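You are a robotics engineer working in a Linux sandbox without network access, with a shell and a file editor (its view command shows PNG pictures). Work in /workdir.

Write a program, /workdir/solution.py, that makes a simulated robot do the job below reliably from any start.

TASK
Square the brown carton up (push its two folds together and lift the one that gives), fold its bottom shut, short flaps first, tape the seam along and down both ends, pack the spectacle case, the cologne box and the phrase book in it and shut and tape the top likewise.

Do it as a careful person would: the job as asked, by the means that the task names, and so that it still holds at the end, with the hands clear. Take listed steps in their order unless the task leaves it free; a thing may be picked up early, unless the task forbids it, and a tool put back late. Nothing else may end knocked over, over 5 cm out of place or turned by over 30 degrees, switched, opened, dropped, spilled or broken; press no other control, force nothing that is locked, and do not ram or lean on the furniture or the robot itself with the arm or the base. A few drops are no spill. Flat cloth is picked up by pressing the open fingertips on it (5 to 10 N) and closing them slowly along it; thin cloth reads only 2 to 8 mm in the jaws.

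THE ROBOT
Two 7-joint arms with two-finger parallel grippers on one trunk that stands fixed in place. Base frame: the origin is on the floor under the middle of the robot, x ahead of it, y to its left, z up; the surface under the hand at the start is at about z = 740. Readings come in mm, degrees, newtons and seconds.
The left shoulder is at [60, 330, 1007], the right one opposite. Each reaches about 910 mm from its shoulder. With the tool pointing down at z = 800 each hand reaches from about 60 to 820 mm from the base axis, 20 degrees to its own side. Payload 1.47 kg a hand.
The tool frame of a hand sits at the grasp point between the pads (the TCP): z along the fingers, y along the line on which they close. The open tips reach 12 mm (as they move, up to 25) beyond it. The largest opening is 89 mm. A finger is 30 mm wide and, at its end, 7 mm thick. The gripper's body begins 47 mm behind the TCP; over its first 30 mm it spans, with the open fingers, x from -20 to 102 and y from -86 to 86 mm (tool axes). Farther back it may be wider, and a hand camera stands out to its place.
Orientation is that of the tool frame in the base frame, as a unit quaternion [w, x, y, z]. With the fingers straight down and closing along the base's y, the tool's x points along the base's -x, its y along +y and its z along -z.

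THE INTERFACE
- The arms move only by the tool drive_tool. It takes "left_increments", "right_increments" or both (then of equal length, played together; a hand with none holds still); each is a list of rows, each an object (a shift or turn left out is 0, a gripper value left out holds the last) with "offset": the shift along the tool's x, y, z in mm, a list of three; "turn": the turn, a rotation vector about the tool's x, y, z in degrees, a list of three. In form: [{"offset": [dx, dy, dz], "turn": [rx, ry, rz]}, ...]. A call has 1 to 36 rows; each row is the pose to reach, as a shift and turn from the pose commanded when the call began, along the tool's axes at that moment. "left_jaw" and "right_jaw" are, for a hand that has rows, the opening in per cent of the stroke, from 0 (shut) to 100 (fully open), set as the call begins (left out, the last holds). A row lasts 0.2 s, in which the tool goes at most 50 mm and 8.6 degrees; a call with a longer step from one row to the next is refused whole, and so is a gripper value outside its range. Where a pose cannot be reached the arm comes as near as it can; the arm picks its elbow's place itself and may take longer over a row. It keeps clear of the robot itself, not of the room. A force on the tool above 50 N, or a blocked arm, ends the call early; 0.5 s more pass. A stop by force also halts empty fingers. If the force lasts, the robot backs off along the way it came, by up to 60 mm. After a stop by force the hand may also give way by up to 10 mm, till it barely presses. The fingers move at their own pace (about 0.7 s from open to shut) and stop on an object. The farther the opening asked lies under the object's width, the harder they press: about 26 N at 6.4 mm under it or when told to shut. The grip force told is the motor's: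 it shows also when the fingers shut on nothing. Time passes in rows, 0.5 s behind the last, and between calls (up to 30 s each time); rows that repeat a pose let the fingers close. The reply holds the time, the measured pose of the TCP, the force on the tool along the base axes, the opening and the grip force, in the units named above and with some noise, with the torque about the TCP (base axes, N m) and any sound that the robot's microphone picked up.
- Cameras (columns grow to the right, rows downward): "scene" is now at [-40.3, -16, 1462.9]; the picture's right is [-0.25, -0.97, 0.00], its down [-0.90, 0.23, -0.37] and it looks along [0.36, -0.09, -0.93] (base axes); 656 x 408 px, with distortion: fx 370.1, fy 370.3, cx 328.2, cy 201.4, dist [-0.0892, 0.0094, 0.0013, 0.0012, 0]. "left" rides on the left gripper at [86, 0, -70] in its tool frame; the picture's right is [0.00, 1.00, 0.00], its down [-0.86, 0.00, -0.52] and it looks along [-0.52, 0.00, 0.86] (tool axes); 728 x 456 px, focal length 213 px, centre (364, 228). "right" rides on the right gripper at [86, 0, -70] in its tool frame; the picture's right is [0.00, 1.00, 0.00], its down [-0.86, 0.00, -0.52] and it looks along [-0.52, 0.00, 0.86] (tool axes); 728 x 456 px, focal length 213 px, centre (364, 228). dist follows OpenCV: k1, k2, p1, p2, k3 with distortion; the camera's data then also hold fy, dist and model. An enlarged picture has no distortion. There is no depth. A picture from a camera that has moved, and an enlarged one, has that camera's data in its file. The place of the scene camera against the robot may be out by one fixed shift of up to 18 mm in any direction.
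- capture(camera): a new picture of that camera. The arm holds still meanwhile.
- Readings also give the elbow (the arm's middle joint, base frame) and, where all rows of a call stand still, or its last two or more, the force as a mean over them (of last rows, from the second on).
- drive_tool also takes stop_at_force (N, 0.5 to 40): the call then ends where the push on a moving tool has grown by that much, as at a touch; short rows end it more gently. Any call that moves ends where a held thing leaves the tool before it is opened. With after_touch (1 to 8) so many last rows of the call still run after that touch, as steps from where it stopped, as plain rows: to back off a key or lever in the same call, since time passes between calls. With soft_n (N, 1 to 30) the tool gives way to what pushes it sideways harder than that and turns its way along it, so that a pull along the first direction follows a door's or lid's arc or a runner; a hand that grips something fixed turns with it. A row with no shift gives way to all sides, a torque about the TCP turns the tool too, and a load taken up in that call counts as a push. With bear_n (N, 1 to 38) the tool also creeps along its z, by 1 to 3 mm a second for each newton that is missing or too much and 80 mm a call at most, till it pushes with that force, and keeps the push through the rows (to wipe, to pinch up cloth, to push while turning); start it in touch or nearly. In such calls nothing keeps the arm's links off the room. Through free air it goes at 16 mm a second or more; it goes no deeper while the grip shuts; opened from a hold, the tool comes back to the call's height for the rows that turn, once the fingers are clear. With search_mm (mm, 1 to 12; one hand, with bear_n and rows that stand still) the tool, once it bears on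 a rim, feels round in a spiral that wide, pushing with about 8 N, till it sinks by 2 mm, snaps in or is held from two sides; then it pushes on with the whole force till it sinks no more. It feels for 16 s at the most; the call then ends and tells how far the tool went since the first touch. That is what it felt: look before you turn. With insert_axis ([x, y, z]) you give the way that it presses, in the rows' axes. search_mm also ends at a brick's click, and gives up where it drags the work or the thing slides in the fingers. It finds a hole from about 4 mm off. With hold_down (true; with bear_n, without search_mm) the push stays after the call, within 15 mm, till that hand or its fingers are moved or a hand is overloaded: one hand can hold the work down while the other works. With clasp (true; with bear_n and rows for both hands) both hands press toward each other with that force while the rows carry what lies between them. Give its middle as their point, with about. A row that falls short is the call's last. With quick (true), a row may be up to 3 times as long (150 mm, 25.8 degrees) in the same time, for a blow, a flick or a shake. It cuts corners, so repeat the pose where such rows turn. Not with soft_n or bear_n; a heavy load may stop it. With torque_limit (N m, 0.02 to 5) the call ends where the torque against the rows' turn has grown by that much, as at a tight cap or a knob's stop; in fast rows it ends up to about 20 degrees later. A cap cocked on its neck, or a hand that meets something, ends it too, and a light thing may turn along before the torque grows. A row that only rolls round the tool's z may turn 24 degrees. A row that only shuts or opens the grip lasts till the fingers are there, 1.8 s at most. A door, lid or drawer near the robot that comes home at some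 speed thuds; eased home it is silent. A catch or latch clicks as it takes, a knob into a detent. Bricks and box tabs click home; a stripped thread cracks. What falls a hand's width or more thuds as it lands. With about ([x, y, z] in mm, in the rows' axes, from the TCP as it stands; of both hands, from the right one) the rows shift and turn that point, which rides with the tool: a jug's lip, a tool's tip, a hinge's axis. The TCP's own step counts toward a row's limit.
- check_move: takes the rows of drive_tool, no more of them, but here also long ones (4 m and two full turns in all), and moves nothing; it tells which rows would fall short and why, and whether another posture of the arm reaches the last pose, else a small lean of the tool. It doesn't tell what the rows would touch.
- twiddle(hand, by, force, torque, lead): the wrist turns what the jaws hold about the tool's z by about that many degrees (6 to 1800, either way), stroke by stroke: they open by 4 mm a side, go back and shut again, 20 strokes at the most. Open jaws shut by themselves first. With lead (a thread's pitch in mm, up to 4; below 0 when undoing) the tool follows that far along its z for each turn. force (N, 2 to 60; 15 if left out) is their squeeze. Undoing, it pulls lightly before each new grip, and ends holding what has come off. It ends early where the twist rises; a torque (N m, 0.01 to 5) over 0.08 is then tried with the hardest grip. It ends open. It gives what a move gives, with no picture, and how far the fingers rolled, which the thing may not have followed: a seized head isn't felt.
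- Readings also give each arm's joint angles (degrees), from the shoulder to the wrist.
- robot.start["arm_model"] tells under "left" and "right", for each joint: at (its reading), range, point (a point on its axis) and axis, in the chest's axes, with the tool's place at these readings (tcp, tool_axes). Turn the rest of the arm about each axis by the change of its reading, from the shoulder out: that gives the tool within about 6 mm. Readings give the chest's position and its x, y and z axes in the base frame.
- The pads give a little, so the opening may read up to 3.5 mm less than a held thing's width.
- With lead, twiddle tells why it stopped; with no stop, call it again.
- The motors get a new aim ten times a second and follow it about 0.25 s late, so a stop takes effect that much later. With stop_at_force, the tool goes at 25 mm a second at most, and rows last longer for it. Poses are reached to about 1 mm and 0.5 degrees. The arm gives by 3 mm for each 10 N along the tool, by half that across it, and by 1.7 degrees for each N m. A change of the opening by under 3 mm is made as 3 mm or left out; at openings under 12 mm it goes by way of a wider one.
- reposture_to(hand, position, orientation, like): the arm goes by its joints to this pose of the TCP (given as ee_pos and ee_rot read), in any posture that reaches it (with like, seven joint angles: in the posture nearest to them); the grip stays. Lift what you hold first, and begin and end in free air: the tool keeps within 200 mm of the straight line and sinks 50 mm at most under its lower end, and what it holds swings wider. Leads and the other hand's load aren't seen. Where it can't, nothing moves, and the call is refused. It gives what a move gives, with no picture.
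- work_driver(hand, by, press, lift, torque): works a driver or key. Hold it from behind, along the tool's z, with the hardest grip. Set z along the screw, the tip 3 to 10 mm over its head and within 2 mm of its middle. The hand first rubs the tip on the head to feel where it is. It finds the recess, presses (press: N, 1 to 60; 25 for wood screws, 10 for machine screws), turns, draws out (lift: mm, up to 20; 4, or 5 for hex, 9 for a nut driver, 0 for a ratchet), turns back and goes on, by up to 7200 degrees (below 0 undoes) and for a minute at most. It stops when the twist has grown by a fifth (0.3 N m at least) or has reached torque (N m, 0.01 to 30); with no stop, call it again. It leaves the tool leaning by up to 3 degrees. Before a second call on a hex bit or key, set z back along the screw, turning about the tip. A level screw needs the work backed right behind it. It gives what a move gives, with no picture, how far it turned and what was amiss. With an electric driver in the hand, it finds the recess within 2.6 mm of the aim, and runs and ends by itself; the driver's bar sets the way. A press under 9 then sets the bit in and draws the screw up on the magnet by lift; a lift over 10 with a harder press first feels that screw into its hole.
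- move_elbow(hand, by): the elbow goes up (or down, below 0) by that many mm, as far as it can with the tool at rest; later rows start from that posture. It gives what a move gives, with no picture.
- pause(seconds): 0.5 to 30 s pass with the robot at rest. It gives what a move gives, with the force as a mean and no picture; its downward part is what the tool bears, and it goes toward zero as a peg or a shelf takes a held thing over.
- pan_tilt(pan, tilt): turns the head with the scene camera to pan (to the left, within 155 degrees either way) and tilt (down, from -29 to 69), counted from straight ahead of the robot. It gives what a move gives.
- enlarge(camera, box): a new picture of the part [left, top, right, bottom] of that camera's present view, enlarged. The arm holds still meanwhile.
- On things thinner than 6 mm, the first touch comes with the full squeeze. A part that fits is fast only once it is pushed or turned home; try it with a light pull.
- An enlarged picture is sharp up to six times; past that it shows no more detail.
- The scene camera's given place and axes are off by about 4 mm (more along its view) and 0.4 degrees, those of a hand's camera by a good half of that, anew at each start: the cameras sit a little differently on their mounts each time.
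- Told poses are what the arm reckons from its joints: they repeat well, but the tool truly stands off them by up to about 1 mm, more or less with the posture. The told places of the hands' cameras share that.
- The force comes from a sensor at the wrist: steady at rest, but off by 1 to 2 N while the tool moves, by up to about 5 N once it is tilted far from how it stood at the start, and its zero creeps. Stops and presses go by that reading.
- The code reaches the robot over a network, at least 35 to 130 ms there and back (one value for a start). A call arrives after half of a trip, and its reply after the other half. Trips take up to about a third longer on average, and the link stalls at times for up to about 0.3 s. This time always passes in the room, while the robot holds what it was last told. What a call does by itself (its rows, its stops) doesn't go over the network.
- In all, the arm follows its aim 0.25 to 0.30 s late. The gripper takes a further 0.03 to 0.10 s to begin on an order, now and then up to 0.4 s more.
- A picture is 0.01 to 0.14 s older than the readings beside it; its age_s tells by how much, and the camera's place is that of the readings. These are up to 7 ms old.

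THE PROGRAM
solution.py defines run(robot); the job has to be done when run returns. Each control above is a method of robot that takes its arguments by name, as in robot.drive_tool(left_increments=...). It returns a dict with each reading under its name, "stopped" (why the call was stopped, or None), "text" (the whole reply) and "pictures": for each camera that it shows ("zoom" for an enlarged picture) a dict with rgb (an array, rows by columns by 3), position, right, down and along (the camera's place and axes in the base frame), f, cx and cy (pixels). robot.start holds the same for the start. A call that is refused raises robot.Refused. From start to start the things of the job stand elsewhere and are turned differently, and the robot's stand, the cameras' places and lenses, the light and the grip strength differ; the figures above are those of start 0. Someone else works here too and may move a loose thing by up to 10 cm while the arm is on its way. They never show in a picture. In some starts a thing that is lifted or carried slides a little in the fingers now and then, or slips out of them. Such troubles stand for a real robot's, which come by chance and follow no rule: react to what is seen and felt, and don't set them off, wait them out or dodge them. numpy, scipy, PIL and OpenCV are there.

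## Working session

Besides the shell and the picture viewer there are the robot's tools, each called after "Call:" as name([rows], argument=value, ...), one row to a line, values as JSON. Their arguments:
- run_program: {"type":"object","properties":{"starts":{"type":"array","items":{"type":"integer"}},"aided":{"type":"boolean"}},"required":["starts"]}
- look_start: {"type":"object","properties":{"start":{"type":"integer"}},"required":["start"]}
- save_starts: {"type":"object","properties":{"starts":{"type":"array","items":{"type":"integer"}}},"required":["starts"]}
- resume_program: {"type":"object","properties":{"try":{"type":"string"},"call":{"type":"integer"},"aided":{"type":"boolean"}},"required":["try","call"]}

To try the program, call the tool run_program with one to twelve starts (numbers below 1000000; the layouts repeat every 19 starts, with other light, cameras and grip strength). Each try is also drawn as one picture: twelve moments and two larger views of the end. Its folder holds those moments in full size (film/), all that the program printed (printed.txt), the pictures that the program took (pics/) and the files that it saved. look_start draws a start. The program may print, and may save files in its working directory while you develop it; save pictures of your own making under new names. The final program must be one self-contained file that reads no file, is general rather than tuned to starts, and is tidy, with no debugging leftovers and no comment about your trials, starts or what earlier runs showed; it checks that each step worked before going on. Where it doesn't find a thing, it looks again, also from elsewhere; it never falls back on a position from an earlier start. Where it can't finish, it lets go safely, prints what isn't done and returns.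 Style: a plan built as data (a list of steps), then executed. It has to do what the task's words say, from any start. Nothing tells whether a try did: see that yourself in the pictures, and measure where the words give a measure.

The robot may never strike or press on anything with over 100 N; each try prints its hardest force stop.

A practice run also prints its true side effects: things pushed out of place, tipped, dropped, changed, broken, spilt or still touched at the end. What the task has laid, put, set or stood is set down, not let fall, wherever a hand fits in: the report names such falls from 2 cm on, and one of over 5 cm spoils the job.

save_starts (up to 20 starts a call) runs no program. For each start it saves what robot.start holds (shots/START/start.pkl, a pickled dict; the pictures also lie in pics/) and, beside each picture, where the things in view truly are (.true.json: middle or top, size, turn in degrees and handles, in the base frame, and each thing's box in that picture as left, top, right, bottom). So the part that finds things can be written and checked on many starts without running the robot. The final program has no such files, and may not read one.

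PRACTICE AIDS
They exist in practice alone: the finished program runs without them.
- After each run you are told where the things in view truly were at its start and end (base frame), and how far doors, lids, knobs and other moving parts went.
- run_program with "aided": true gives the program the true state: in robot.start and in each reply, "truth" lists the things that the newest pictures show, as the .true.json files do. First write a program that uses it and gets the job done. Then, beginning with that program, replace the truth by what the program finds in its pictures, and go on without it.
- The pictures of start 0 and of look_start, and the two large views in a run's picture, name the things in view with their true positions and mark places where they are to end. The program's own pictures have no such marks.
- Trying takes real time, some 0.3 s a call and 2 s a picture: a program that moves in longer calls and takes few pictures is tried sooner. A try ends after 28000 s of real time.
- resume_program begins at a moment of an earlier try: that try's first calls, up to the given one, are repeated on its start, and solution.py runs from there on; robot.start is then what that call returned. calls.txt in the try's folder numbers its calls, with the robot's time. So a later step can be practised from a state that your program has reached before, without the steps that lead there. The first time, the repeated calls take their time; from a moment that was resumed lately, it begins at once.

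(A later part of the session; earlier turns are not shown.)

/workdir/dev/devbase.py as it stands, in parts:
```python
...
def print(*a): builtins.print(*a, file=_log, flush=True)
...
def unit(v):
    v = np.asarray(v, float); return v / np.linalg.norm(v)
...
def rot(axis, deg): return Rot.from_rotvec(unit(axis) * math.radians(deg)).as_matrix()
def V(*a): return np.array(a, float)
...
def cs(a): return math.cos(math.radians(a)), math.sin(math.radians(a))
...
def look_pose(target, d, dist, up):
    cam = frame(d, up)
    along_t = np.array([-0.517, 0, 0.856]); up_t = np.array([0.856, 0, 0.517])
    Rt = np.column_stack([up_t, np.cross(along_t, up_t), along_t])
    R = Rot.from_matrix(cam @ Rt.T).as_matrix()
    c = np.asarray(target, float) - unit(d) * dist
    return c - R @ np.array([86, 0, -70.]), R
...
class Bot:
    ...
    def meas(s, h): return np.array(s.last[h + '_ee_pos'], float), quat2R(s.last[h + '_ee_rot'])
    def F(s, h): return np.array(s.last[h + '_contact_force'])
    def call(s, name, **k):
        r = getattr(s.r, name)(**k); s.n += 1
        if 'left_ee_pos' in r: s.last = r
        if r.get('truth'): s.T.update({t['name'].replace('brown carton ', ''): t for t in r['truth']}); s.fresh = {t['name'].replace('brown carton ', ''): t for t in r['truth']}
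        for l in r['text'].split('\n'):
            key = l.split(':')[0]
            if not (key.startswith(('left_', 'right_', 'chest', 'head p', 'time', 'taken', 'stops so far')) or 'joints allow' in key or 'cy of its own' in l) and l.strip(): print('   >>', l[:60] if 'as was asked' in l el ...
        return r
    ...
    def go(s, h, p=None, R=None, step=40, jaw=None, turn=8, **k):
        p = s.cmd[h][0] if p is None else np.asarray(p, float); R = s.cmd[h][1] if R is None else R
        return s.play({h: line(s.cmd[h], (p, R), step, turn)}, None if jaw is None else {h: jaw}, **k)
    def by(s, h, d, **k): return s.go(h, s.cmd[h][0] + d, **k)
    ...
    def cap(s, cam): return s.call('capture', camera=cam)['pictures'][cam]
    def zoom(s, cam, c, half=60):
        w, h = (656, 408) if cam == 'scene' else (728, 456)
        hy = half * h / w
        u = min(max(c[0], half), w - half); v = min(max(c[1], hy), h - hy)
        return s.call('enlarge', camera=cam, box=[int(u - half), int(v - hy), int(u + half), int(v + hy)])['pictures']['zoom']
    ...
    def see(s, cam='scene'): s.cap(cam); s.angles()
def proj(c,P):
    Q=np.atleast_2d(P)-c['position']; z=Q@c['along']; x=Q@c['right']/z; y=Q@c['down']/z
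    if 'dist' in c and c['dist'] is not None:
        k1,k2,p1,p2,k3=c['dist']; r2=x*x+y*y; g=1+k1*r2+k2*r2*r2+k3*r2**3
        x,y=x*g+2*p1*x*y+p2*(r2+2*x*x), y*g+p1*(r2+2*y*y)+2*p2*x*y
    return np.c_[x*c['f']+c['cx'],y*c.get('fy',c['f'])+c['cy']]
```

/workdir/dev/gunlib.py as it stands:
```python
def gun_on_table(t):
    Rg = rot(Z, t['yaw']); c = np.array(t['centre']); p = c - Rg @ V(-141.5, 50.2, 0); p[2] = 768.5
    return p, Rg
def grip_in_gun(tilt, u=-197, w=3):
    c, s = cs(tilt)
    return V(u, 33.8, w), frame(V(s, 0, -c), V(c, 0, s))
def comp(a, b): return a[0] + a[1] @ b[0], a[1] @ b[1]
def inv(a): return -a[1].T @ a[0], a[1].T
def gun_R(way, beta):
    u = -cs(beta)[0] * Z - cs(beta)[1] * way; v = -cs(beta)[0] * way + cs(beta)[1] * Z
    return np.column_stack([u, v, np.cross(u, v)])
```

View /tmp/s.png

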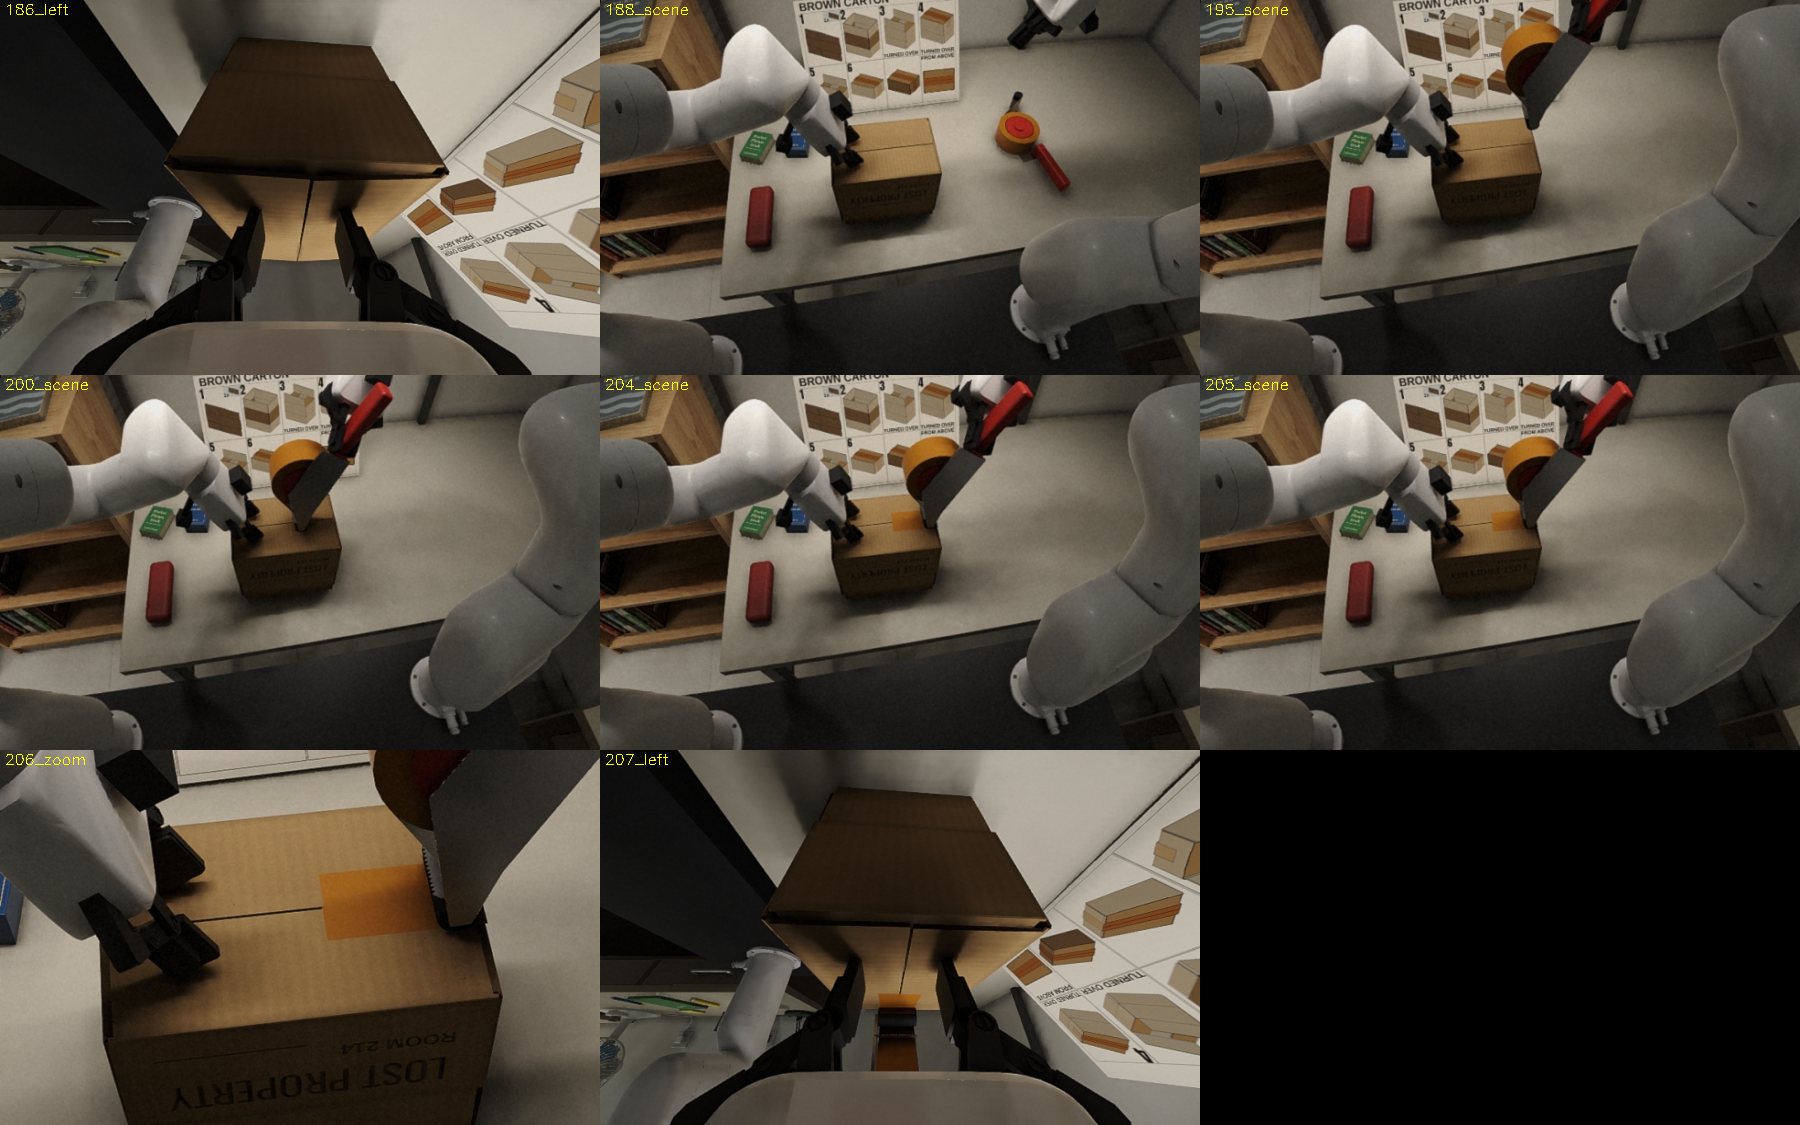

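```bash
cd /workdir
cat > dev/e11.py <<'EOF'
def run(robot):
    b = Bot(robot); b.tq = True; C = V(397, -61, 909.5); e1 = rot(Z, -2) @ Y; e2 = np.cross(e1, Z); g = grip_in_gun(45)
    b.cmd['left'] = (b.cmd['left'][0] - 5 * Z, b.cmd['left'][1])
    def at(s, z, beta): return comp((C + s * e1 + z * Z, gun_R(-e1, beta)), g)
    def look():
        b.see(); b.zoom('scene', proj(b.cap('scene'), C - 100 * e1)[0], 70)
    def roller():
        p, R = comp(b.meas('right'), inv(g)); d = p - C; print('      roller', np.round([d @ e1, d @ e2, d[2]], 1))
    roller()
    b.go('right', *at(-105, 9, 45), step=4, turn=3); roller()
    b.go('right', *at(-109, 9, 60), step=4, turn=3); roller()
    for a in (30, 60, 90):
        c, s = cs(a); b.go('right', *at(-109 - 9 * s, 9 * c, 62), step=2); roller()
    for z in (-15, -30, -45, -60):
        b.go('right', *at(-118, z, 62), step=3); roller()
    look()
    for s in (-125, -135, -150, -180, -230):
        b.go('right', *at(s, -60, 62), step=3); roller()
        if s in (-150, -230): look()
    b.go('right', *at(-260, 100, 40)); b.by('left', 30 * Z, step=3); b.see(); b.by('left', 200 * Z)
    p, R = look_pose(C - 109 * e1 - 30 * Z, unit(V(.5, .3, -.6)), 200, Z); look()
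EOF
cat dev/devbase.py dev/aik.py dev/gunlib.py dev/e11.py > solution.py
```

```text
(no output)
```

Call:
resume_program(try="020_start1", call=168, aided=true)

```text
start 1: the program ran to its end; ended at 329 s after 30 calls; force stops 0; side effects: lost gun is still touched; picture: runs/021_start1/film.png
truly, at the start (base frame, mm): brown carton middle [390.0, -40.0, 742.0], turned -90.0 degrees; spectacle case middle [370.0, 235.0, 757.0], turned -2.0 degrees; brown carton inside top [348.0, -40.0, 813.0], turned -90.0 degrees; cologne box middle [584.0, 142.0, 758.0], turned -100.0 degrees; phrase book middle [579.0, 252.0, 753.0], turned -113.0 degrees; brown carton back top flap middle [474.0, -180.0, 751.0], turned to 0.0 degrees (shut 90.0, open 0.0); brown carton back wall middle [390.0, -180.0, 751.0], turned to 178.0 degrees (shut 90.0, open 0.0); brown carton front top flap middle [474.0, -40.0, 742.0], turned to 0.0 degrees (shut 90.0, open 0.0); brown carton back bottom flap middle [306.0, -180.0, 751.0], turned to 0.0 degrees (shut 90.0, open 0.0); brown carton left top flap middle [470.0, -5.0, 748.0], turned to 0.0 degrees (shut 90.0, open 0.0); brown carton left wall middle [390.0, -5.0, 748.0], turned to 2.0 degrees (shut 90.0, open 0.0); brown carton front bottom flap middle [306.0, -40.0, 742.0], turned to 0.0 degrees (shut 90.0, open 0.0); brown carton left bottom flap middle [310.0, -5.0, 748.0], turned to 0.0 degrees (shut 90.0, open 0.0); carton leaflet middle [759.0, -110.0, 873.0], turned -90.0 degrees; red tape gun middle [464.0, -446.0, 769.0], turned 10.0 degrees; grey paperback book middle [730.0, 470.0, 1055.0], turned -84.0 degrees
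truly, at the end (base frame, mm): brown carton middle [324.0, -59.0, 859.0], turned -92.0 degrees; spectacle case middle [370.0, 235.0, 757.0], turned -2.0 degrees; brown carton inside top [396.0, -61.0, 901.0], turned -92.0 degrees; cologne box middle [584.0, 142.0, 758.0], turned -100.0 degrees; phrase book middle [579.0, 252.0, 753.0], turned -113.0 degrees; red tape gun middle [385.0, -371.0, 1150.0], turned 93.0 degrees; brown carton left bottom flap middle [398.0, 10.0, 903.0], turned to 90.0 degrees (shut 90.0, open 0.0); brown carton front bottom flap middle [360.0, -60.0, 907.0], turned to 90.3 degrees (shut 90.0, open 0.0); brown carton back bottom flap middle [432.0, -63.0, 907.0], turned to 90.3 degrees (shut 90.0, open 0.0); brown carton right bottom flap middle [394.0, -133.0, 903.0], turned to 90.0 degrees (shut 90.0, open 0.0); brown carton left wall middle [399.0, 45.0, 859.0], turned to 89.5 degrees (shut 90.0, open 0.0); brown carton back wall middle [468.0, -64.0, 859.0], turned to 90.5 degrees (shut 90.0, open 0.0); brown carton right wall middle [392.0, -168.0, 859.0], turned to 89.5 degrees (shut 90.0, open 0.0); brown carton left top flap middle [399.0, 45.0, 779.0], turned to 0.0 degrees (shut 90.0, open 0.0); brown carton front top flap middle [324.0, -59.0, 775.0], turned to -0.4 degrees (shut 90.0, open 0.0)
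truly, parts that move: brown carton back top flap turns from 90 (shut) to 0 (open) degrees: 0 at the start, 0 to 3.7 on the way, 1.9 at the end; brown carton back wall turns from 90 (shut) to 0 (open) degrees: 178 at the start, 90.5 to 178 on the way, 90.5 at the end; brown carton front top flap turns from 90 (shut) to 0 (open) degrees: 0 at the start, -1.8 to 0 on the way, -0.4 at the end; brown carton back bottom flap turns from 90 (shut) to 0 (open) degrees: 0 at the start, 0 to 90.3 on the way, 90.3 at the end; brown carton left top flap turns from 90 (shut) to 0 (open) degrees: 0 at the start, 0 to 0 on the way, 0 at the end; brown carton left wall turns from 90 (shut) to 0 (open) degrees: 2 at the start, 2 to 89.5 on the way, 89.5 at the end; brown carton front bottom flap turns from 90 (shut) to 0 (open) degrees: 0 at the start, 0 to 90.3 on the way, 90.3 at the end; brown carton left bottom flap turns from 90 (shut) to 0 (open) degrees: 0 at the start, 0 to 90 on the way, 90 at the end
```

```bash
cd /workdir && dev/r 3 600 210-300 zoom; tail -2 runs/021*/calls.txt
```

```text
21:12:12
runs/021_start1
      roller [-92.3  -1.5  12.3]
1 r [ 391.9 -281.7 1082.4] e [-0.4 -0.3  0.7] 0.7 F [-0.1  0.8  4.5] T [0.62, -0.1, 0.1] w 22.1
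      roller [-103.8   -0.3   10.8]
2 r [ 389.7 -324.7 1046.8] e [-1.1 -1.   0.5] 0.4 F [0.4 0.  0.1] T [0.29, -0.02, 0.09] w 22.1
      roller [-110.    -0.2    9.6]
3 r [ 389.7 -332.8 1039.9] e [-0.8 -0.3  0.3] 1.1 F [ 0.2 -0.4 -2.7] T [-0.24, -0.05, 0.04] w 22.1
      roller [-116.2   -1.4    5.1]
4 r [ 389.6 -337.  1036.8] e [-0.8 -1.2  0.5] 1.0 F [ 0.3 -1.2 -1.6] T [-0.16, 0.0, 0.12] w 22.1
      roller [-120.1   -1.4    2.4]
5 r [ 389.9 -338.4 1031.7] e [-0.5 -1.4 -0.1] 1.8 F [ 0.2 -1.5 -3.8] T [-0.64, -0.02, 0.06] w 22.1
      roller [-123.4   -1.2   -5.1]
6 r [ 389.6 -339.  1017.1] e [-0.8 -2.   0.3] 1.5 F [ 0.5 -0.6 -4.2] T [-0.52, 0.01, 0.1] w 22.1
      roller [-123.3   -1.3  -18.9]
7 r [ 389.4 -339.  1001.5] e [-1.  -2.  -0.3] 1.4 F [ 0.4  0.  -4.6] T [-0.43, 0.04, 0.1] w 22.1
      roller [-123.    -1.6  -34.1]
8 r [ 389.6 -339.6  987. ] e [-0.8 -2.6  0.2] 1.1 F [ 0.4 -0.8 -4.3] T [-0.54, 0.02, 0.11] w 22.1
      roller [-122.8   -1.   -47.6]
9 r [ 389.4 -339.7  971.4] e [-1.  -2.7 -0.4] 1.1 F [ 0.8 -0.9 -4.3] T [-0.51, 0.05, 0.13] w 22.1
      roller [-123.1   -1.8  -63.4]
   wall 89 89 | B lrfb 90 90 90 90 | T 0 ? -1 3 ([326.0, -59.0, 859.0], -92.0, 90)
13 r [ 389.2 -346.1  971.3] e [-0.9 -2.1 -0.5] 0.9 F [ 0.1  0.6 -4.3] T [-0.36, 0.0, 0.08] w 22.1
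      roller [-129.    -1.4  -62.8]
14 r [ 388.9 -356.2  972.1] e [-0.9 -2.2  0.3] 0.9 F [ 0.4  0.7 -4. ] T [-0.39, -0.02, 0.1] w 22.1
      roller [-139.1   -1.4  -62. ]
15 r [ 388.6 -371.2  972.3] e [-0.6 -2.2  0.5] 0.9 F [ 0.3  0.4 -4.4] T [-0.33, 0.01, 0.07] w 22.1
      roller [-154.1   -1.2  -61.8]
   wall 89 89 | B lrfb 90 90 90 90 | T 0 ? -1 3 ([326.0, -59.0, 859.0], -92.0, 90)
19 r [ 387.  -401.2  972.7] e [-1.2 -2.2  0.9] 0.9 F [ 0.3  0.7 -4.3] T [-0.37, 0.0, 0.11] w 22.1
      roller [-184.1   -1.7  -61.4]
   >> heard: snap
20 r [ 385.8 -450.9  973.5] e [-0.7 -2.   1.7] 0.9 F [ 0.3  0.7 -4.5] T [-0.34, 0.02, 0.1] w 22.1
      roller [-233.8   -1.2  -60.6]
   wall 89 89 | B lrfb 90 90 90 90 | T 0 ? -1 3 ([326.0, -59.0, 859.0], -92.0, 90)
24 r [ 387.3 -420.2 1183.6] e [-0.1  1.4  1.5] 0.9 F [ 0.7  0.7 -4.1] T [-0.34, 0.0, 0.1] w 22.1
   >> stopped in row 5 (left hand): the held thing left the tool; the commanded pose is now the measured one
25 l [394.6   5.  942.3] e [0. 0. 0.] 0.0 F [-0.5 -0.4  0.4] T [0.1, -0.06, 0.03] w 54.4
   wall 89 89 | B lrfb 90 90 90 90 | T 0 ? 0 1 ([324.0, -59.0, 859.0], -92.0, 90)
27 l [ 394.4    5.5 1141.8] e [-0.2  0.5 -0.5] 0.2 F [-0.2 -0.3  0.4] T [0.1, -0.04, 0.01] w 54.4
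   wall 89 89 | B lrfb 90 90 90 90 | T 0 ? 0 1 ([324.0, -59.0, 859.0], -92.0, 90)
197 329.2 s capture
198 329.3 s enlarge
```

View /tmp/s.png

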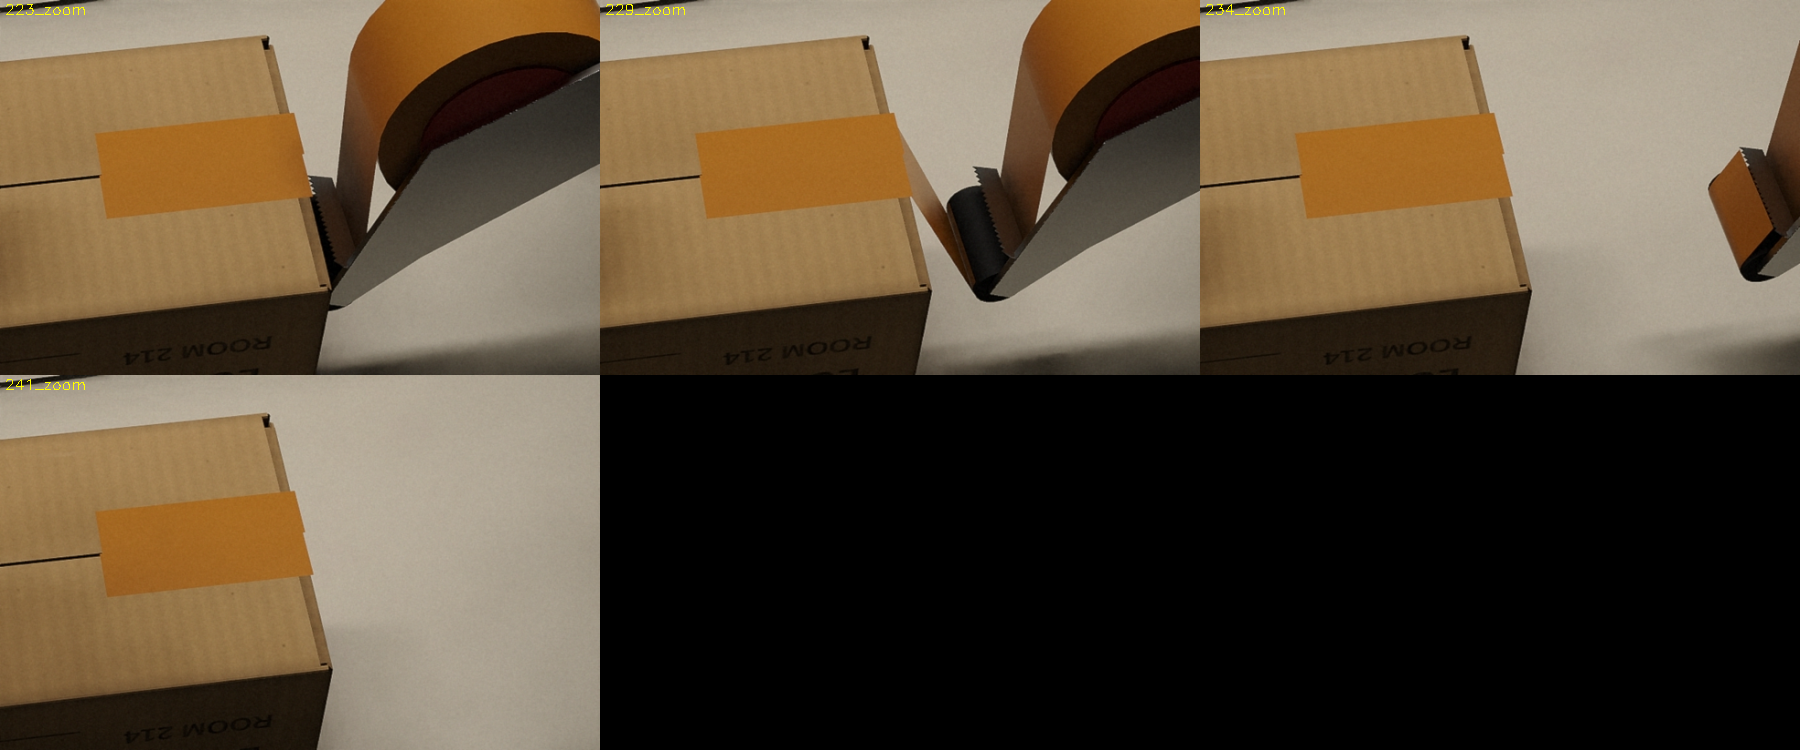

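```bash
cd /workdir
cat > dev/e11.py <<'EOF'
def run(robot):
    b = Bot(robot); b.tq = True; b.verbose = False; C = V(397, -61, 909.5); e1 = rot(Z, -2) @ Y; e2 = np.cross(e1, Z); g = grip_in_gun(45)
    b.by('left', -7 * Z)
    def at(s, z, beta): return comp((C + s * e1 + z * Z, gun_R(-e1, beta)), g)
    def look():
        b.see(); b.zoom('scene', proj(b.cap('scene'), C - 100 * e1)[0], 70)
    def go(s, z, beta, step=3):
        b.go('right', *at(s, z, beta), step=step, turn=3)
        p, R = comp(b.meas('right'), inv(g)); d = p - C; print((s, z, beta), 'roller', np.round([d @ e1, d @ e2, d[2]], 1), 'F', b.F('right'), b.last['right_torque'][0], 'L', b.F('left'))
    go(-105, 9, 45); go(-112, 10, 62); go(-120, 4, 62); go(-121, -12, 62)
    for s in (-118, -115, -112, -109): go(s, -12, 62)
    for z in (-22, -32, -42, -52, -62, -72): go(-109, z, 62)
    look(); print(b.T['red tape gun'], comp(comp(b.meas('right'), inv(g)), (V(-141.5, 50.2, 0), np.eye(3)))[0])
    go(-125, -62, 62)
    for be in (50, 40, 30): go(-135 - (62 - be), -62, be)
    look()
    go(-260, 100, 40, 20); b.by('left', 30 * Z, step=3); b.by('left', 200 * Z)
    b.go('right', *at(-300, -20, 40)); b.cap('right'); b.call('enlarge', camera='right', box=[200, 0, 728, 330])
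EOF
cat dev/devbase.py dev/aik.py dev/gunlib.py dev/e11.py > solution.py
```

```text
(no output)
```

Call:
resume_program(try="020_start1", call=168, aided=true)

```text
start 1: the program ran to its end; ended at 338 s after 31 calls; force stops 0; side effects: lost gun is still touched; picture: runs/022_start1/film.png
truly, at the start (base frame, mm): brown carton middle [390.0, -40.0, 742.0], turned -90.0 degrees; spectacle case middle [370.0, 235.0, 757.0], turned -2.0 degrees; brown carton inside top [348.0, -40.0, 813.0], turned -90.0 degrees; cologne box middle [584.0, 142.0, 758.0], turned -100.0 degrees; phrase book middle [579.0, 252.0, 753.0], turned -113.0 degrees; brown carton back top flap middle [474.0, -180.0, 751.0], turned to 0.0 degrees (shut 90.0, open 0.0); brown carton back wall middle [390.0, -180.0, 751.0], turned to 178.0 degrees (shut 90.0, open 0.0); brown carton front top flap middle [474.0, -40.0, 742.0], turned to 0.0 degrees (shut 90.0, open 0.0); brown carton back bottom flap middle [306.0, -180.0, 751.0], turned to 0.0 degrees (shut 90.0, open 0.0); brown carton left top flap middle [470.0, -5.0, 748.0], turned to 0.0 degrees (shut 90.0, open 0.0); brown carton left wall middle [390.0, -5.0, 748.0], turned to 2.0 degrees (shut 90.0, open 0.0); brown carton front bottom flap middle [306.0, -40.0, 742.0], turned to 0.0 degrees (shut 90.0, open 0.0); brown carton left bottom flap middle [310.0, -5.0, 748.0], turned to 0.0 degrees (shut 90.0, open 0.0); carton leaflet middle [759.0, -110.0, 873.0], turned -90.0 degrees; red tape gun middle [464.0, -446.0, 769.0], turned 10.0 degrees; grey paperback book middle [730.0, 470.0, 1055.0], turned -84.0 degrees
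truly, at the end (base frame, mm): brown carton middle [325.0, -58.0, 859.0], turned -92.0 degrees; spectacle case middle [370.0, 235.0, 757.0], turned -2.0 degrees; brown carton inside top [397.0, -61.0, 901.0], turned -92.0 degrees; cologne box middle [584.0, 142.0, 758.0], turned -100.0 degrees; phrase book middle [579.0, 252.0, 753.0], turned -113.0 degrees; red tape gun middle [384.0, -412.0, 1029.0], turned 93.0 degrees; brown carton left bottom flap middle [400.0, 9.0, 903.0], turned to 90.0 degrees (shut 90.0, open 0.0); brown carton front bottom flap middle [361.0, -60.0, 907.0], turned to 90.3 degrees (shut 90.0, open 0.0); brown carton back bottom flap middle [433.0, -64.0, 907.0], turned to 90.3 degrees (shut 90.0, open 0.0); brown carton right bottom flap middle [394.0, -133.0, 903.0], turned to 90.0 degrees (shut 90.0, open 0.0); brown carton left wall middle [402.0, 45.0, 859.0], turned to 89.5 degrees (shut 90.0, open 0.0); brown carton back wall middle [469.0, -65.0, 859.0], turned to 90.5 degrees (shut 90.0, open 0.0); brown carton right wall middle [393.0, -169.0, 859.0], turned to 89.5 degrees (shut 90.0, open 0.0); brown carton left top flap middle [402.0, 45.0, 779.0], turned to 0.0 degrees (shut 90.0, open 0.0); brown carton front top flap middle [325.0, -58.0, 775.0], turned to 0.1 degrees (shut 90.0, open 0.0)
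truly, parts that move: brown carton back top flap turns from 90 (shut) to 0 (open) degrees: 0 at the start, 0 to 0 on the way, 0 at the end; brown carton back wall turns from 90 (shut) to 0 (open) degrees: 178 at the start, 90.5 to 178 on the way, 90.5 at the end; brown carton front top flap turns from 90 (shut) to 0 (open) degrees: 0 at the start, -5.4 to 0.1 on the way, 0.1 at the end; brown carton back bottom flap turns from 90 (shut) to 0 (open) degrees: 0 at the start, 0 to 90.4 on the way, 90.3 at the end; brown carton left top flap turns from 90 (shut) to 0 (open) degrees: 0 at the start, 0 to 0 on the way, 0 at the end; brown carton left wall turns from 90 (shut) to 0 (open) degrees: 2 at the start, 2 to 89.5 on the way, 89.5 at the end; brown carton front bottom flap turns from 90 (shut) to 0 (open) degrees: 0 at the start, 0 to 90.3 on the way, 90.3 at the end; brown carton left bottom flap turns from 90 (shut) to 0 (open) degrees: 0 at the start, 0 to 90.1 on the way, 90 at the end
```

```bash
cd /workdir && dev/r 2 800 210-300 zoom right; tail -2 runs/022*/calls.txt
```

```text
21:14:37
runs/022_start1
(-105, 9, 45) roller [-102.5    0.1   10.6] F [0.4 1.2 3.1] 0.78 L [-1.6 -0.1 18.6]
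(-112, 10, 62) roller [-115.4   -1.1    6.1] F [ 0.3  0.9 -4.1] -0.39 L [-1.6 -0.1 18.3]
(-120, 4, 62) roller [-123.5   -1.1    0.4] F [ 0.4  0.9 -4.3] -0.37 L [-1.9  0.1 18.8]
(-121, -12, 62) roller [-124.7   -1.7  -15.8] F [ 0.4  0.6 -4.7] -0.31 L [-1.9  0.1 18.7]
(-118, -12, 62) roller [-123.5   -1.6  -16.6] F [ 0.1 -1.1 -4.6] -0.59 L [-1.7  0.  18.3]
   >> heard: rip
(-115, -12, 62) roller [-122.4   -0.5  -17.8] F [ 0.2 -4.1 -4. ] -0.86 L [-1.9  0.2 18.6]
(-112, -12, 62) roller [-122.1    0.1  -19.9] F [-0.2 -6.1 -3.3] -1.16 L [-2.   0.8 18.8]
(-109, -12, 62) roller [-121.2    1.   -20.6] F [-0.5 -7.4 -3.6] -1.34 L [-2.3  2.1 19. ]
(-109, -22, 62) roller [-121.1    0.8  -30.6] F [-0.4 -7.7 -3.8] -1.32 L [-2.1  1.5 18.8]
   >> heard: rip
(-109, -32, 62) roller [-121.1    0.8  -39.4] F [ 0.2 -7.3 -2.9] -1.33 L [-2.2  1.5 19. ]
(-109, -42, 62) roller [-121.2    0.4  -49.8] F [ 0.2 -7.1 -3.5] -1.27 L [-2.1  1.4 18.8]
(-109, -52, 62) roller [-121.3    0.7  -59.7] F [-0.1 -7.1 -3.8] -1.2 L [-2.   1.4 18.7]
(-109, -62, 62) roller [-121.1    0.9  -69.5] F [ 0.1 -7.3 -3. ] -1.26 L [-2.   1.5 18.7]
(-109, -72, 62) roller [-121.     1.2  -79.4] F [ 0.4 -7.  -3.3] -1.28 L [-2.2  1.6 19. ]
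   wall 89 89 | B lrfb 90 90 90 90 | T 0 0 -5 ? ([330.0, -59.0, 859.0], -92.0, 90)
{'name': 'red tape gun', 'centre': [388.0, -276.0, 944.0], 'size': [307.0, 125.0, 58.0], 'yaw': 91.0, 'tilt': 92, 'foot_top_z': [810.0, 1079.0], 'handles': [[389.0, -365.0, 979.0]]} [ 389.9 -277.7  945.6]
(-125, -62, 62) roller [-129.1   -1.2  -64.9] F [ 0.5  1.1 -4.1] -0.4 L [-2.   1.3 18.7]
(-147, -62, 50) roller [-150.8   -1.5  -64.2] F [ 0.3  1.  -4.3] -0.37 L [-2.1  1.2 18.8]
(-157, -62, 40) roller [-160.9   -1.5  -64.3] F [ 0.4  0.7 -4.5] -0.32 L [-2.1  1.1 18.8]
(-167, -62, 30) roller [-170.4   -1.   -63.9] F [ 0.5  0.6 -4.2] -0.29 L [-2.6  1.3 19.2]
   wall 89 89 | B lrfb 90 90 90 90 | T 0 0 -5 ? ([330.0, -59.0, 859.0], -92.0, 90)
   >> heard: snap
(-260, 100, 40) roller [-262.1   -1.4   99.6] F [-0.1  0.8 -4.3] -0.34 L [-2.2  1.6 19.1]
   >> stopped in row 5 (left hand): the held thing left the tool; the commanded pose is now the measured one
198 338.2 s capture
199 338.3 s enlarge
```

View /tmp/s.png

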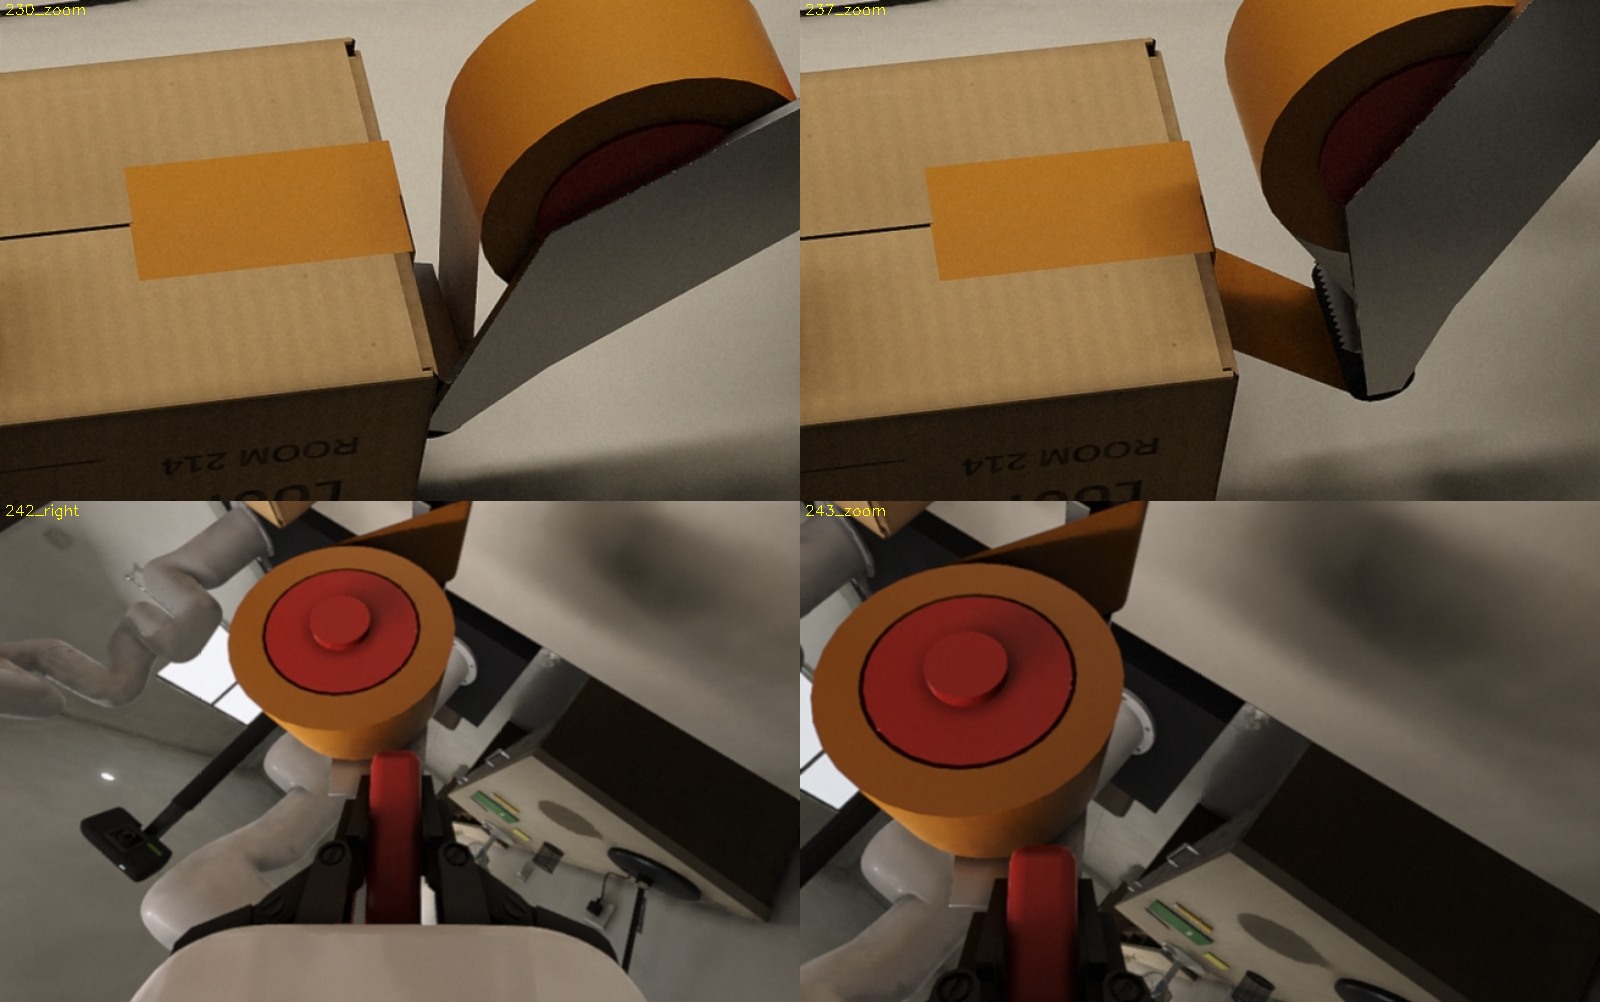

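```bash
cd /workdir
cat dev/sq_exp.py; cat runs/011*/log.txt | cut -c1-140 | head -90; cat dev/e3.py | head -40
```

```text
def run(robot):
    b = Bot(robot)
    O = V(0, 0, 0)
    b.play({h: [b.cmd[h]] * 6 for h in b.cmd}, clasp=True, bear_n=6)
    for h in b.cmd: b.cmd[h] = (b.meas(h)[0] - b.F(h) * .35, down(90 if h == 'left' else -90))
    yc = -144.
    def pose(phi, psi):
        th = phi + psi
        out = 3 * cs(th / 2)[0] + 2 * cs(th / 2)[1]
        L = V(390, yc + 210 * cs(phi)[0] + out, 744 + 210 * cs(phi)[1]); Rr = V(390, yc - 140 * cs(psi)[0] - out, 744 + 140 * cs(psi)[1])
        res = {}
        for h, P, a, sg in (('left', L, psi, 1), ('right', Rr, phi, -1)):
            lean = max(0, a - 60)
            R = rot(X, -sg * lean) @ down(90 * sg)
            dep = min(12, P[2] - 743)
            res[h] = (P + R[:, 0] * 13 - R[:, 2] * (23 - dep), R)
        return res
    cur = [V(9., 1.)]
    def to(phi, psi, n=10):
        ps = [pose(*(cur[0] + (V(phi, psi) - cur[0]) * (i + 1) / n)) for i in range(n)]
        b.play({h: [p[h] for p in ps] for h in b.cmd}); cur[0] = V(phi, psi); print('to', phi + psi); b.see()
    to(25, 8); to(45, 45); to(55, 55); to(50, 50, 4); to(45, 45, 4); to(40, 40, 4); to(65, 65); to(60, 60, 4); to(55, 55, 4); to(50, 50, 4); to(75, 75); to(65, 65, 5); to(55, 55, 5); to(50, 50, 4); to(45, 45, 4); to(40, 40, 4)
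    b.play({'left': line(b.cmd['left'], (b.cmd['left'][0] + V(0, 100, 60), down(90)), 10), 'right': line(b.cmd['right'], (b.cmd['right'][0] + V(0, -100, 100), down(-90)), 10)}); b.see()
    b.call('pause', seconds=20); b.see()
1 l [389.9  79.5 798.8] e [ 0.  -0.6  3. ] 1.1 F [-0.1  6.  -0.4] w 44.5
1 r [ 390.  -297.7  763.8] e [ 1.2 -1.1 -0.4] 0.5 F [-0.5 -5.7 -0.4] w 44.9
2 l [390.1  64.6 844. ] e [0.1 1.8 0.3] 0.6 F [-0.1  6.8  0.4] w 44.5
2 r [ 389.1 -301.8  773.5] e [-0.9 -2.7 -1. ] 0.2 F [ 0.  -6.8 -2.2] w 44.9
to 33
   wall 26 26 | B lrfb 0 0 0 0 | T 0 0 0 0 ([389.0, -48.0, 782.0], -90.0, 22)
4 l [390.8  22.8 908.1] e [0.8 1.8 4.6] 0.3 F [-2.4 10.1  7.5] w 44.9
4 r [ 389.7 -263.1  856.1] e [-0.3 -3.6  2.1] 0.2 F [-2.8 -9.1  5.9] w 45.2
to 90
   wall 88 88 | B lrfb 0 0 0 0 | T 0 0 0 0 ([390.0, -69.0, 813.0], -90.0, 43)
6 l [391.2  -6.8 933.3] e [1.2 0.4 6.3] 0.0 F [-2.4  8.5  9.5] w 44.9 q [ 38   2   7 119   0  57 135]
6 r [ 390.2 -242.2  872. ] e [ 0.2 -1.5  2.3] 0.4 F [-0.5 -4.6  3.4] w 45.2
to 110
   wall 110 110 | B lrfb 0 0 0 0 | T 0 0 0 0 ([390.0, -84.0, 826.0], -90.0, 54)
8 l [391.2   8.2 920.5] e [1.2 0.8 4.6] 0.1 F [0.  6.6 6.4] w 44.5
8 r [ 389.3 -251.5  863.3] e [-0.7 -1.   1.1] 0.4 F [ 0.5 -2.5  1.6] w 45.2
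to 100
   wall 100 100 | B lrfb 0 0 0 0 | T 0 0 0 0 ([390.0, -77.0, 820.0], -90.0, 48)
10 l [391.2  21.3 907. ] e [1.2 0.3 3.5] 0.2 F [-1.2  6.4  5.4] w 44.5
10 r [ 389.5 -260.5  854.8] e [-0.5 -1.   0.8] 0.4 F [ 0.1 -3.4  2.2] w 44.9
to 90
   wall 90 90 | B lrfb 0 0 0 0 | T 0 0 0 0 ([390.0, -71.0, 813.0], -90.0, 43)
12 l [390.8  34.2 892.5] e [0.8 0.7 2.5] 0.3 F [-0.2  5.   3.1] w 44.5
12 r [ 389.9 -268.7  846.5] e [-0.1 -0.9  1.5] 0.3 F [ 0.7 -3.7  2.4] w 44.9
to 80
   wall 80 80 | B lrfb 0 0 0 0 | T 0 0 0 0 ([390.0, -64.0, 806.0], -90.0, 38)
14 l [390.9 -39.1 950.6] e [ 0.9 -0.8  6.5] 0.1 F [-1.9  5.4  8.6] w 44.9 q [ 38   3   8 116   3  56 135]
14 r [ 389.5 -220.7  880.5] e [-0.5 -0.5 -0.2] 0.5 F [ 0.2 -1.7 -0.6] w 44.9
to 130
   wall 132 132 | B lrfb 0 0 0 0 | T 0 0 0 0 ([390.0, -103.0, 835.0], -91.0, 64)
16 l [390.7 -23.4 941.6] e [ 0.7 -0.6  4.7] 0.4 F [-0.8  4.7  6.5] w 44.9
16 r [ 389.8 -231.2  876.6] e [-0.2 -1.   0.4] 0.5 F [-0.1 -1.3  0.6] w 44.9
to 120
   wall 122 122 | B lrfb 0 0 0 0 | T 0 0 0 0 ([390.0, -94.0, 830.0], -91.0, 58)
18 l [390.5  -7.9 930.6] e [ 0.5 -0.7  3.6] 0.3 F [-1.1  3.8  4.5] w 44.5
18 r [ 389.5 -241.1  870.1] e [-0.5 -0.4  0.4] 0.5 F [-0.4 -1.5  1.3] w 44.9
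to 110
   wall 112 112 | B lrfb 0 0 0 0 | T 0 0 0 0 ([390.0, -87.0, 825.0], -90.0, 53)
20 l [390.3   6.6 918. ] e [ 0.3 -0.8  2.1] 0.2 F [-0.1  2.2  1.6] w 44.5
20 r [ 389.4 -251.4  862.3] e [-0.6 -0.9  0.1] 0.4 F [ 0.  -0.8 -0.3] w 44.9
to 100
   wall 102 102 | B lrfb 0 0 0 0 | T 0 0 0 0 ([390.0, -80.0, 819.0], -90.0, 47)
   >> stops so far: 1, the hardest at 59 N
   >> stopped in row 10 (right hand): the force on the tool passed its limit at 59 N (the readings are from after the stop); the commanded p
22 l [396.2 -52.1 963.7] e [0. 0. 0.] 0.0 F [-1.3  3.4  2.2] w 43.5
22 r [ 387.  -220.9  872.4] e [0. 0. 0.] 0.0 F [ 1.3 -3.6 -2.3] w 44.9
to 150
   wall 135 135 | B lrfb 0 0 0 0 | T 0 0 0 0 ([390.0, -103.0, 844.0], -99.0, 73)
   >> stops so far: 1, the hardest at 59 N
24 l [390.  -38.5 949.9] e [ 0.  -0.2  5.8] 0.4 F [-3.7  5.8  9.6] w 44.5
24 r [ 390.5 -219.7  882.2] e [0.5 0.5 1.5] 0.4 F [-0.1 -0.9 -0.5] w 44.9
to 130
   wall 133 133 | B lrfb 0 0 0 0 | T 0 0 0 0 ([389.0, -103.0, 835.0], -90.0, 63)
   >> stops so far: 1, the hardest at 59 N
26 l [390.3  -6.7 928.9] e [0.3 0.5 1.9] 0.3 F [-0.3  4.8  5.2] w 43.9
26 r [ 390.2 -240.6  870.5] e [0.2 0.1 0.8] 0.2 F [ 0.2 -1.3  0.4] w 44.9
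to 110
   wall 112 112 | B lrfb 0 0 0 0 | T 0 0 0 0 ([389.0, -87.0, 824.0], -90.0, 52)
   >> stops so far: 1, the hardest at 59 N
28 l [390.    7.6 916. ] e [0.  0.2 0.1] 0.2 F [-0.2  3.   2.8] w 43.5
28 r [ 390. -250.  863.] e [0.  0.5 0.8] 0.2 F [ 0.  -1.1  0.7] w 44.9
to 100
   wall 102 102 | B lrfb 0 0 0 0 | T 0 0 0 0 ([389.0, -81.0, 817.0], -90.0, 47)
   >> stops so far: 1, the hardest at 59 N
30 l [389.8  21.  903.3] e [-0.2 -0.  -0.2] 0.5 F [-0.3  0.6  0.5] w 43.5
30 r [ 389.8 -259.   854.6] e [-0.2  0.5  0.6] 0.2 F [ 0.3 -0.6 -0.2] w 44.9
to 90
   wall 92 92 | B lrfb 0 0 0 0 | T 0 0 0 0 ([389.0, -74.0, 811.0], -90.0, 42)
   >> stops so far: 1, the hardest at 59 N
32 l [389.3  33.5 890.2] e [-0.7  0.   0.2] 0.4 F [-0.2  0.4 -0.2] w 43.5
32 r [ 389.6 -267.4  845.7] e [-0.4  0.4  0.7] 0.3 F [-0.3 -0.6 -0.3] w 44.9
to 80
   wall 82 82 | B lrfb 0 0 0 0 | T 0 0 0 0 ([389.0, -67.0, 804.0], -90.0, 36)
   >> stops so far: 1, the hardest at 59 N
34 l [389.  133.2 950. ] e [-1.  -0.3  0. ] 0.5 F [-0.4 -0.6 -0.2] w 43.5
34 r [ 389.7 -368.1  946. ] e [-0.3 -0.3  1. ] 0.3 F [-0.1 -0.1 -0.1] w 44.9
   wall 74 74 | B lrfb 0 0 0 0 | T 0 0 0 0 ([389.0, -40.0, 742.0], -90.0, 0)
   >> stops so far: 1, the hardest at 59 N
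   wall 74 74 | B lrfb 0 0 0 0 | T 0 0 0 0 ([389.0, -40.0, 742.0], -90.0, 0)
def run(robot):
    b = Bot(robot)
    O = V(0, 0, 0)
    b.play({h: [b.cmd[h]] * 6 for h in b.cmd}, clasp=True, bear_n=6)
    for h in b.cmd: b.cmd[h] = (b.meas(h)[0] - b.F(h) * .35, down(90 if h == 'left' else -90))
    yc = -144.
    def pose(phi, psi):
        th = phi + psi
        out = 3 * cs(th / 2)[0] + 2 * cs(th / 2)[1]
        L = V(390, yc + 210 * cs(phi)[0] + out, 744 + 210 * cs(phi)[1]); Rr = V(390, yc - 140 * cs(psi)[0] - out, 744 + 140 * cs(psi)[1])
        res = {}
        for h, P, a, sg in (('left', L, psi, 1), ('right', Rr, phi, -1)):
            lean = max(0, a - 60)
            R = rot(X, -sg * lean) @ down(90 * sg)
            dep = min(12, P[2] - 743)
            res[h] = (P + R[:, 0] * 13 - R[:, 2] * (23 - dep), R)
        return res
    cur = [V(9., 1.)]
    def to(phi, psi, n=10):
        ps = [pose(*(cur[0] + (V(phi, psi) - cur[0]) * (i + 1) / n)) for i in range(n)]
        b.play({h: [p[h] for p in ps] for h in b.cmd}); cur[0] = V(phi, psi); print('to', phi + psi); b.see()
    to(25, 8); to(45, 45); to(55, 55); to(50, 50, 4); to(45, 45, 4); to(40, 40, 4); to(65, 65); to(60, 60, 4); to(55, 55, 4); to(50, 50, 4); to(75, 75); to(65, 65, 5); to(55, 55, 5); to(50, 50, 4); to(45, 45, 4); to(40, 40, 4)
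    b.play({'left': line(b.cmd['left'], (b.cmd['left'][0] + V(0, 100, 60), down(90)), 10), 'right': line(b.cmd['right'], (b.cmd['right'][0] + V(0, -100, 100), down(-90)), 10)}); b.see()
    b.call('pause', seconds=20); b.see()
```

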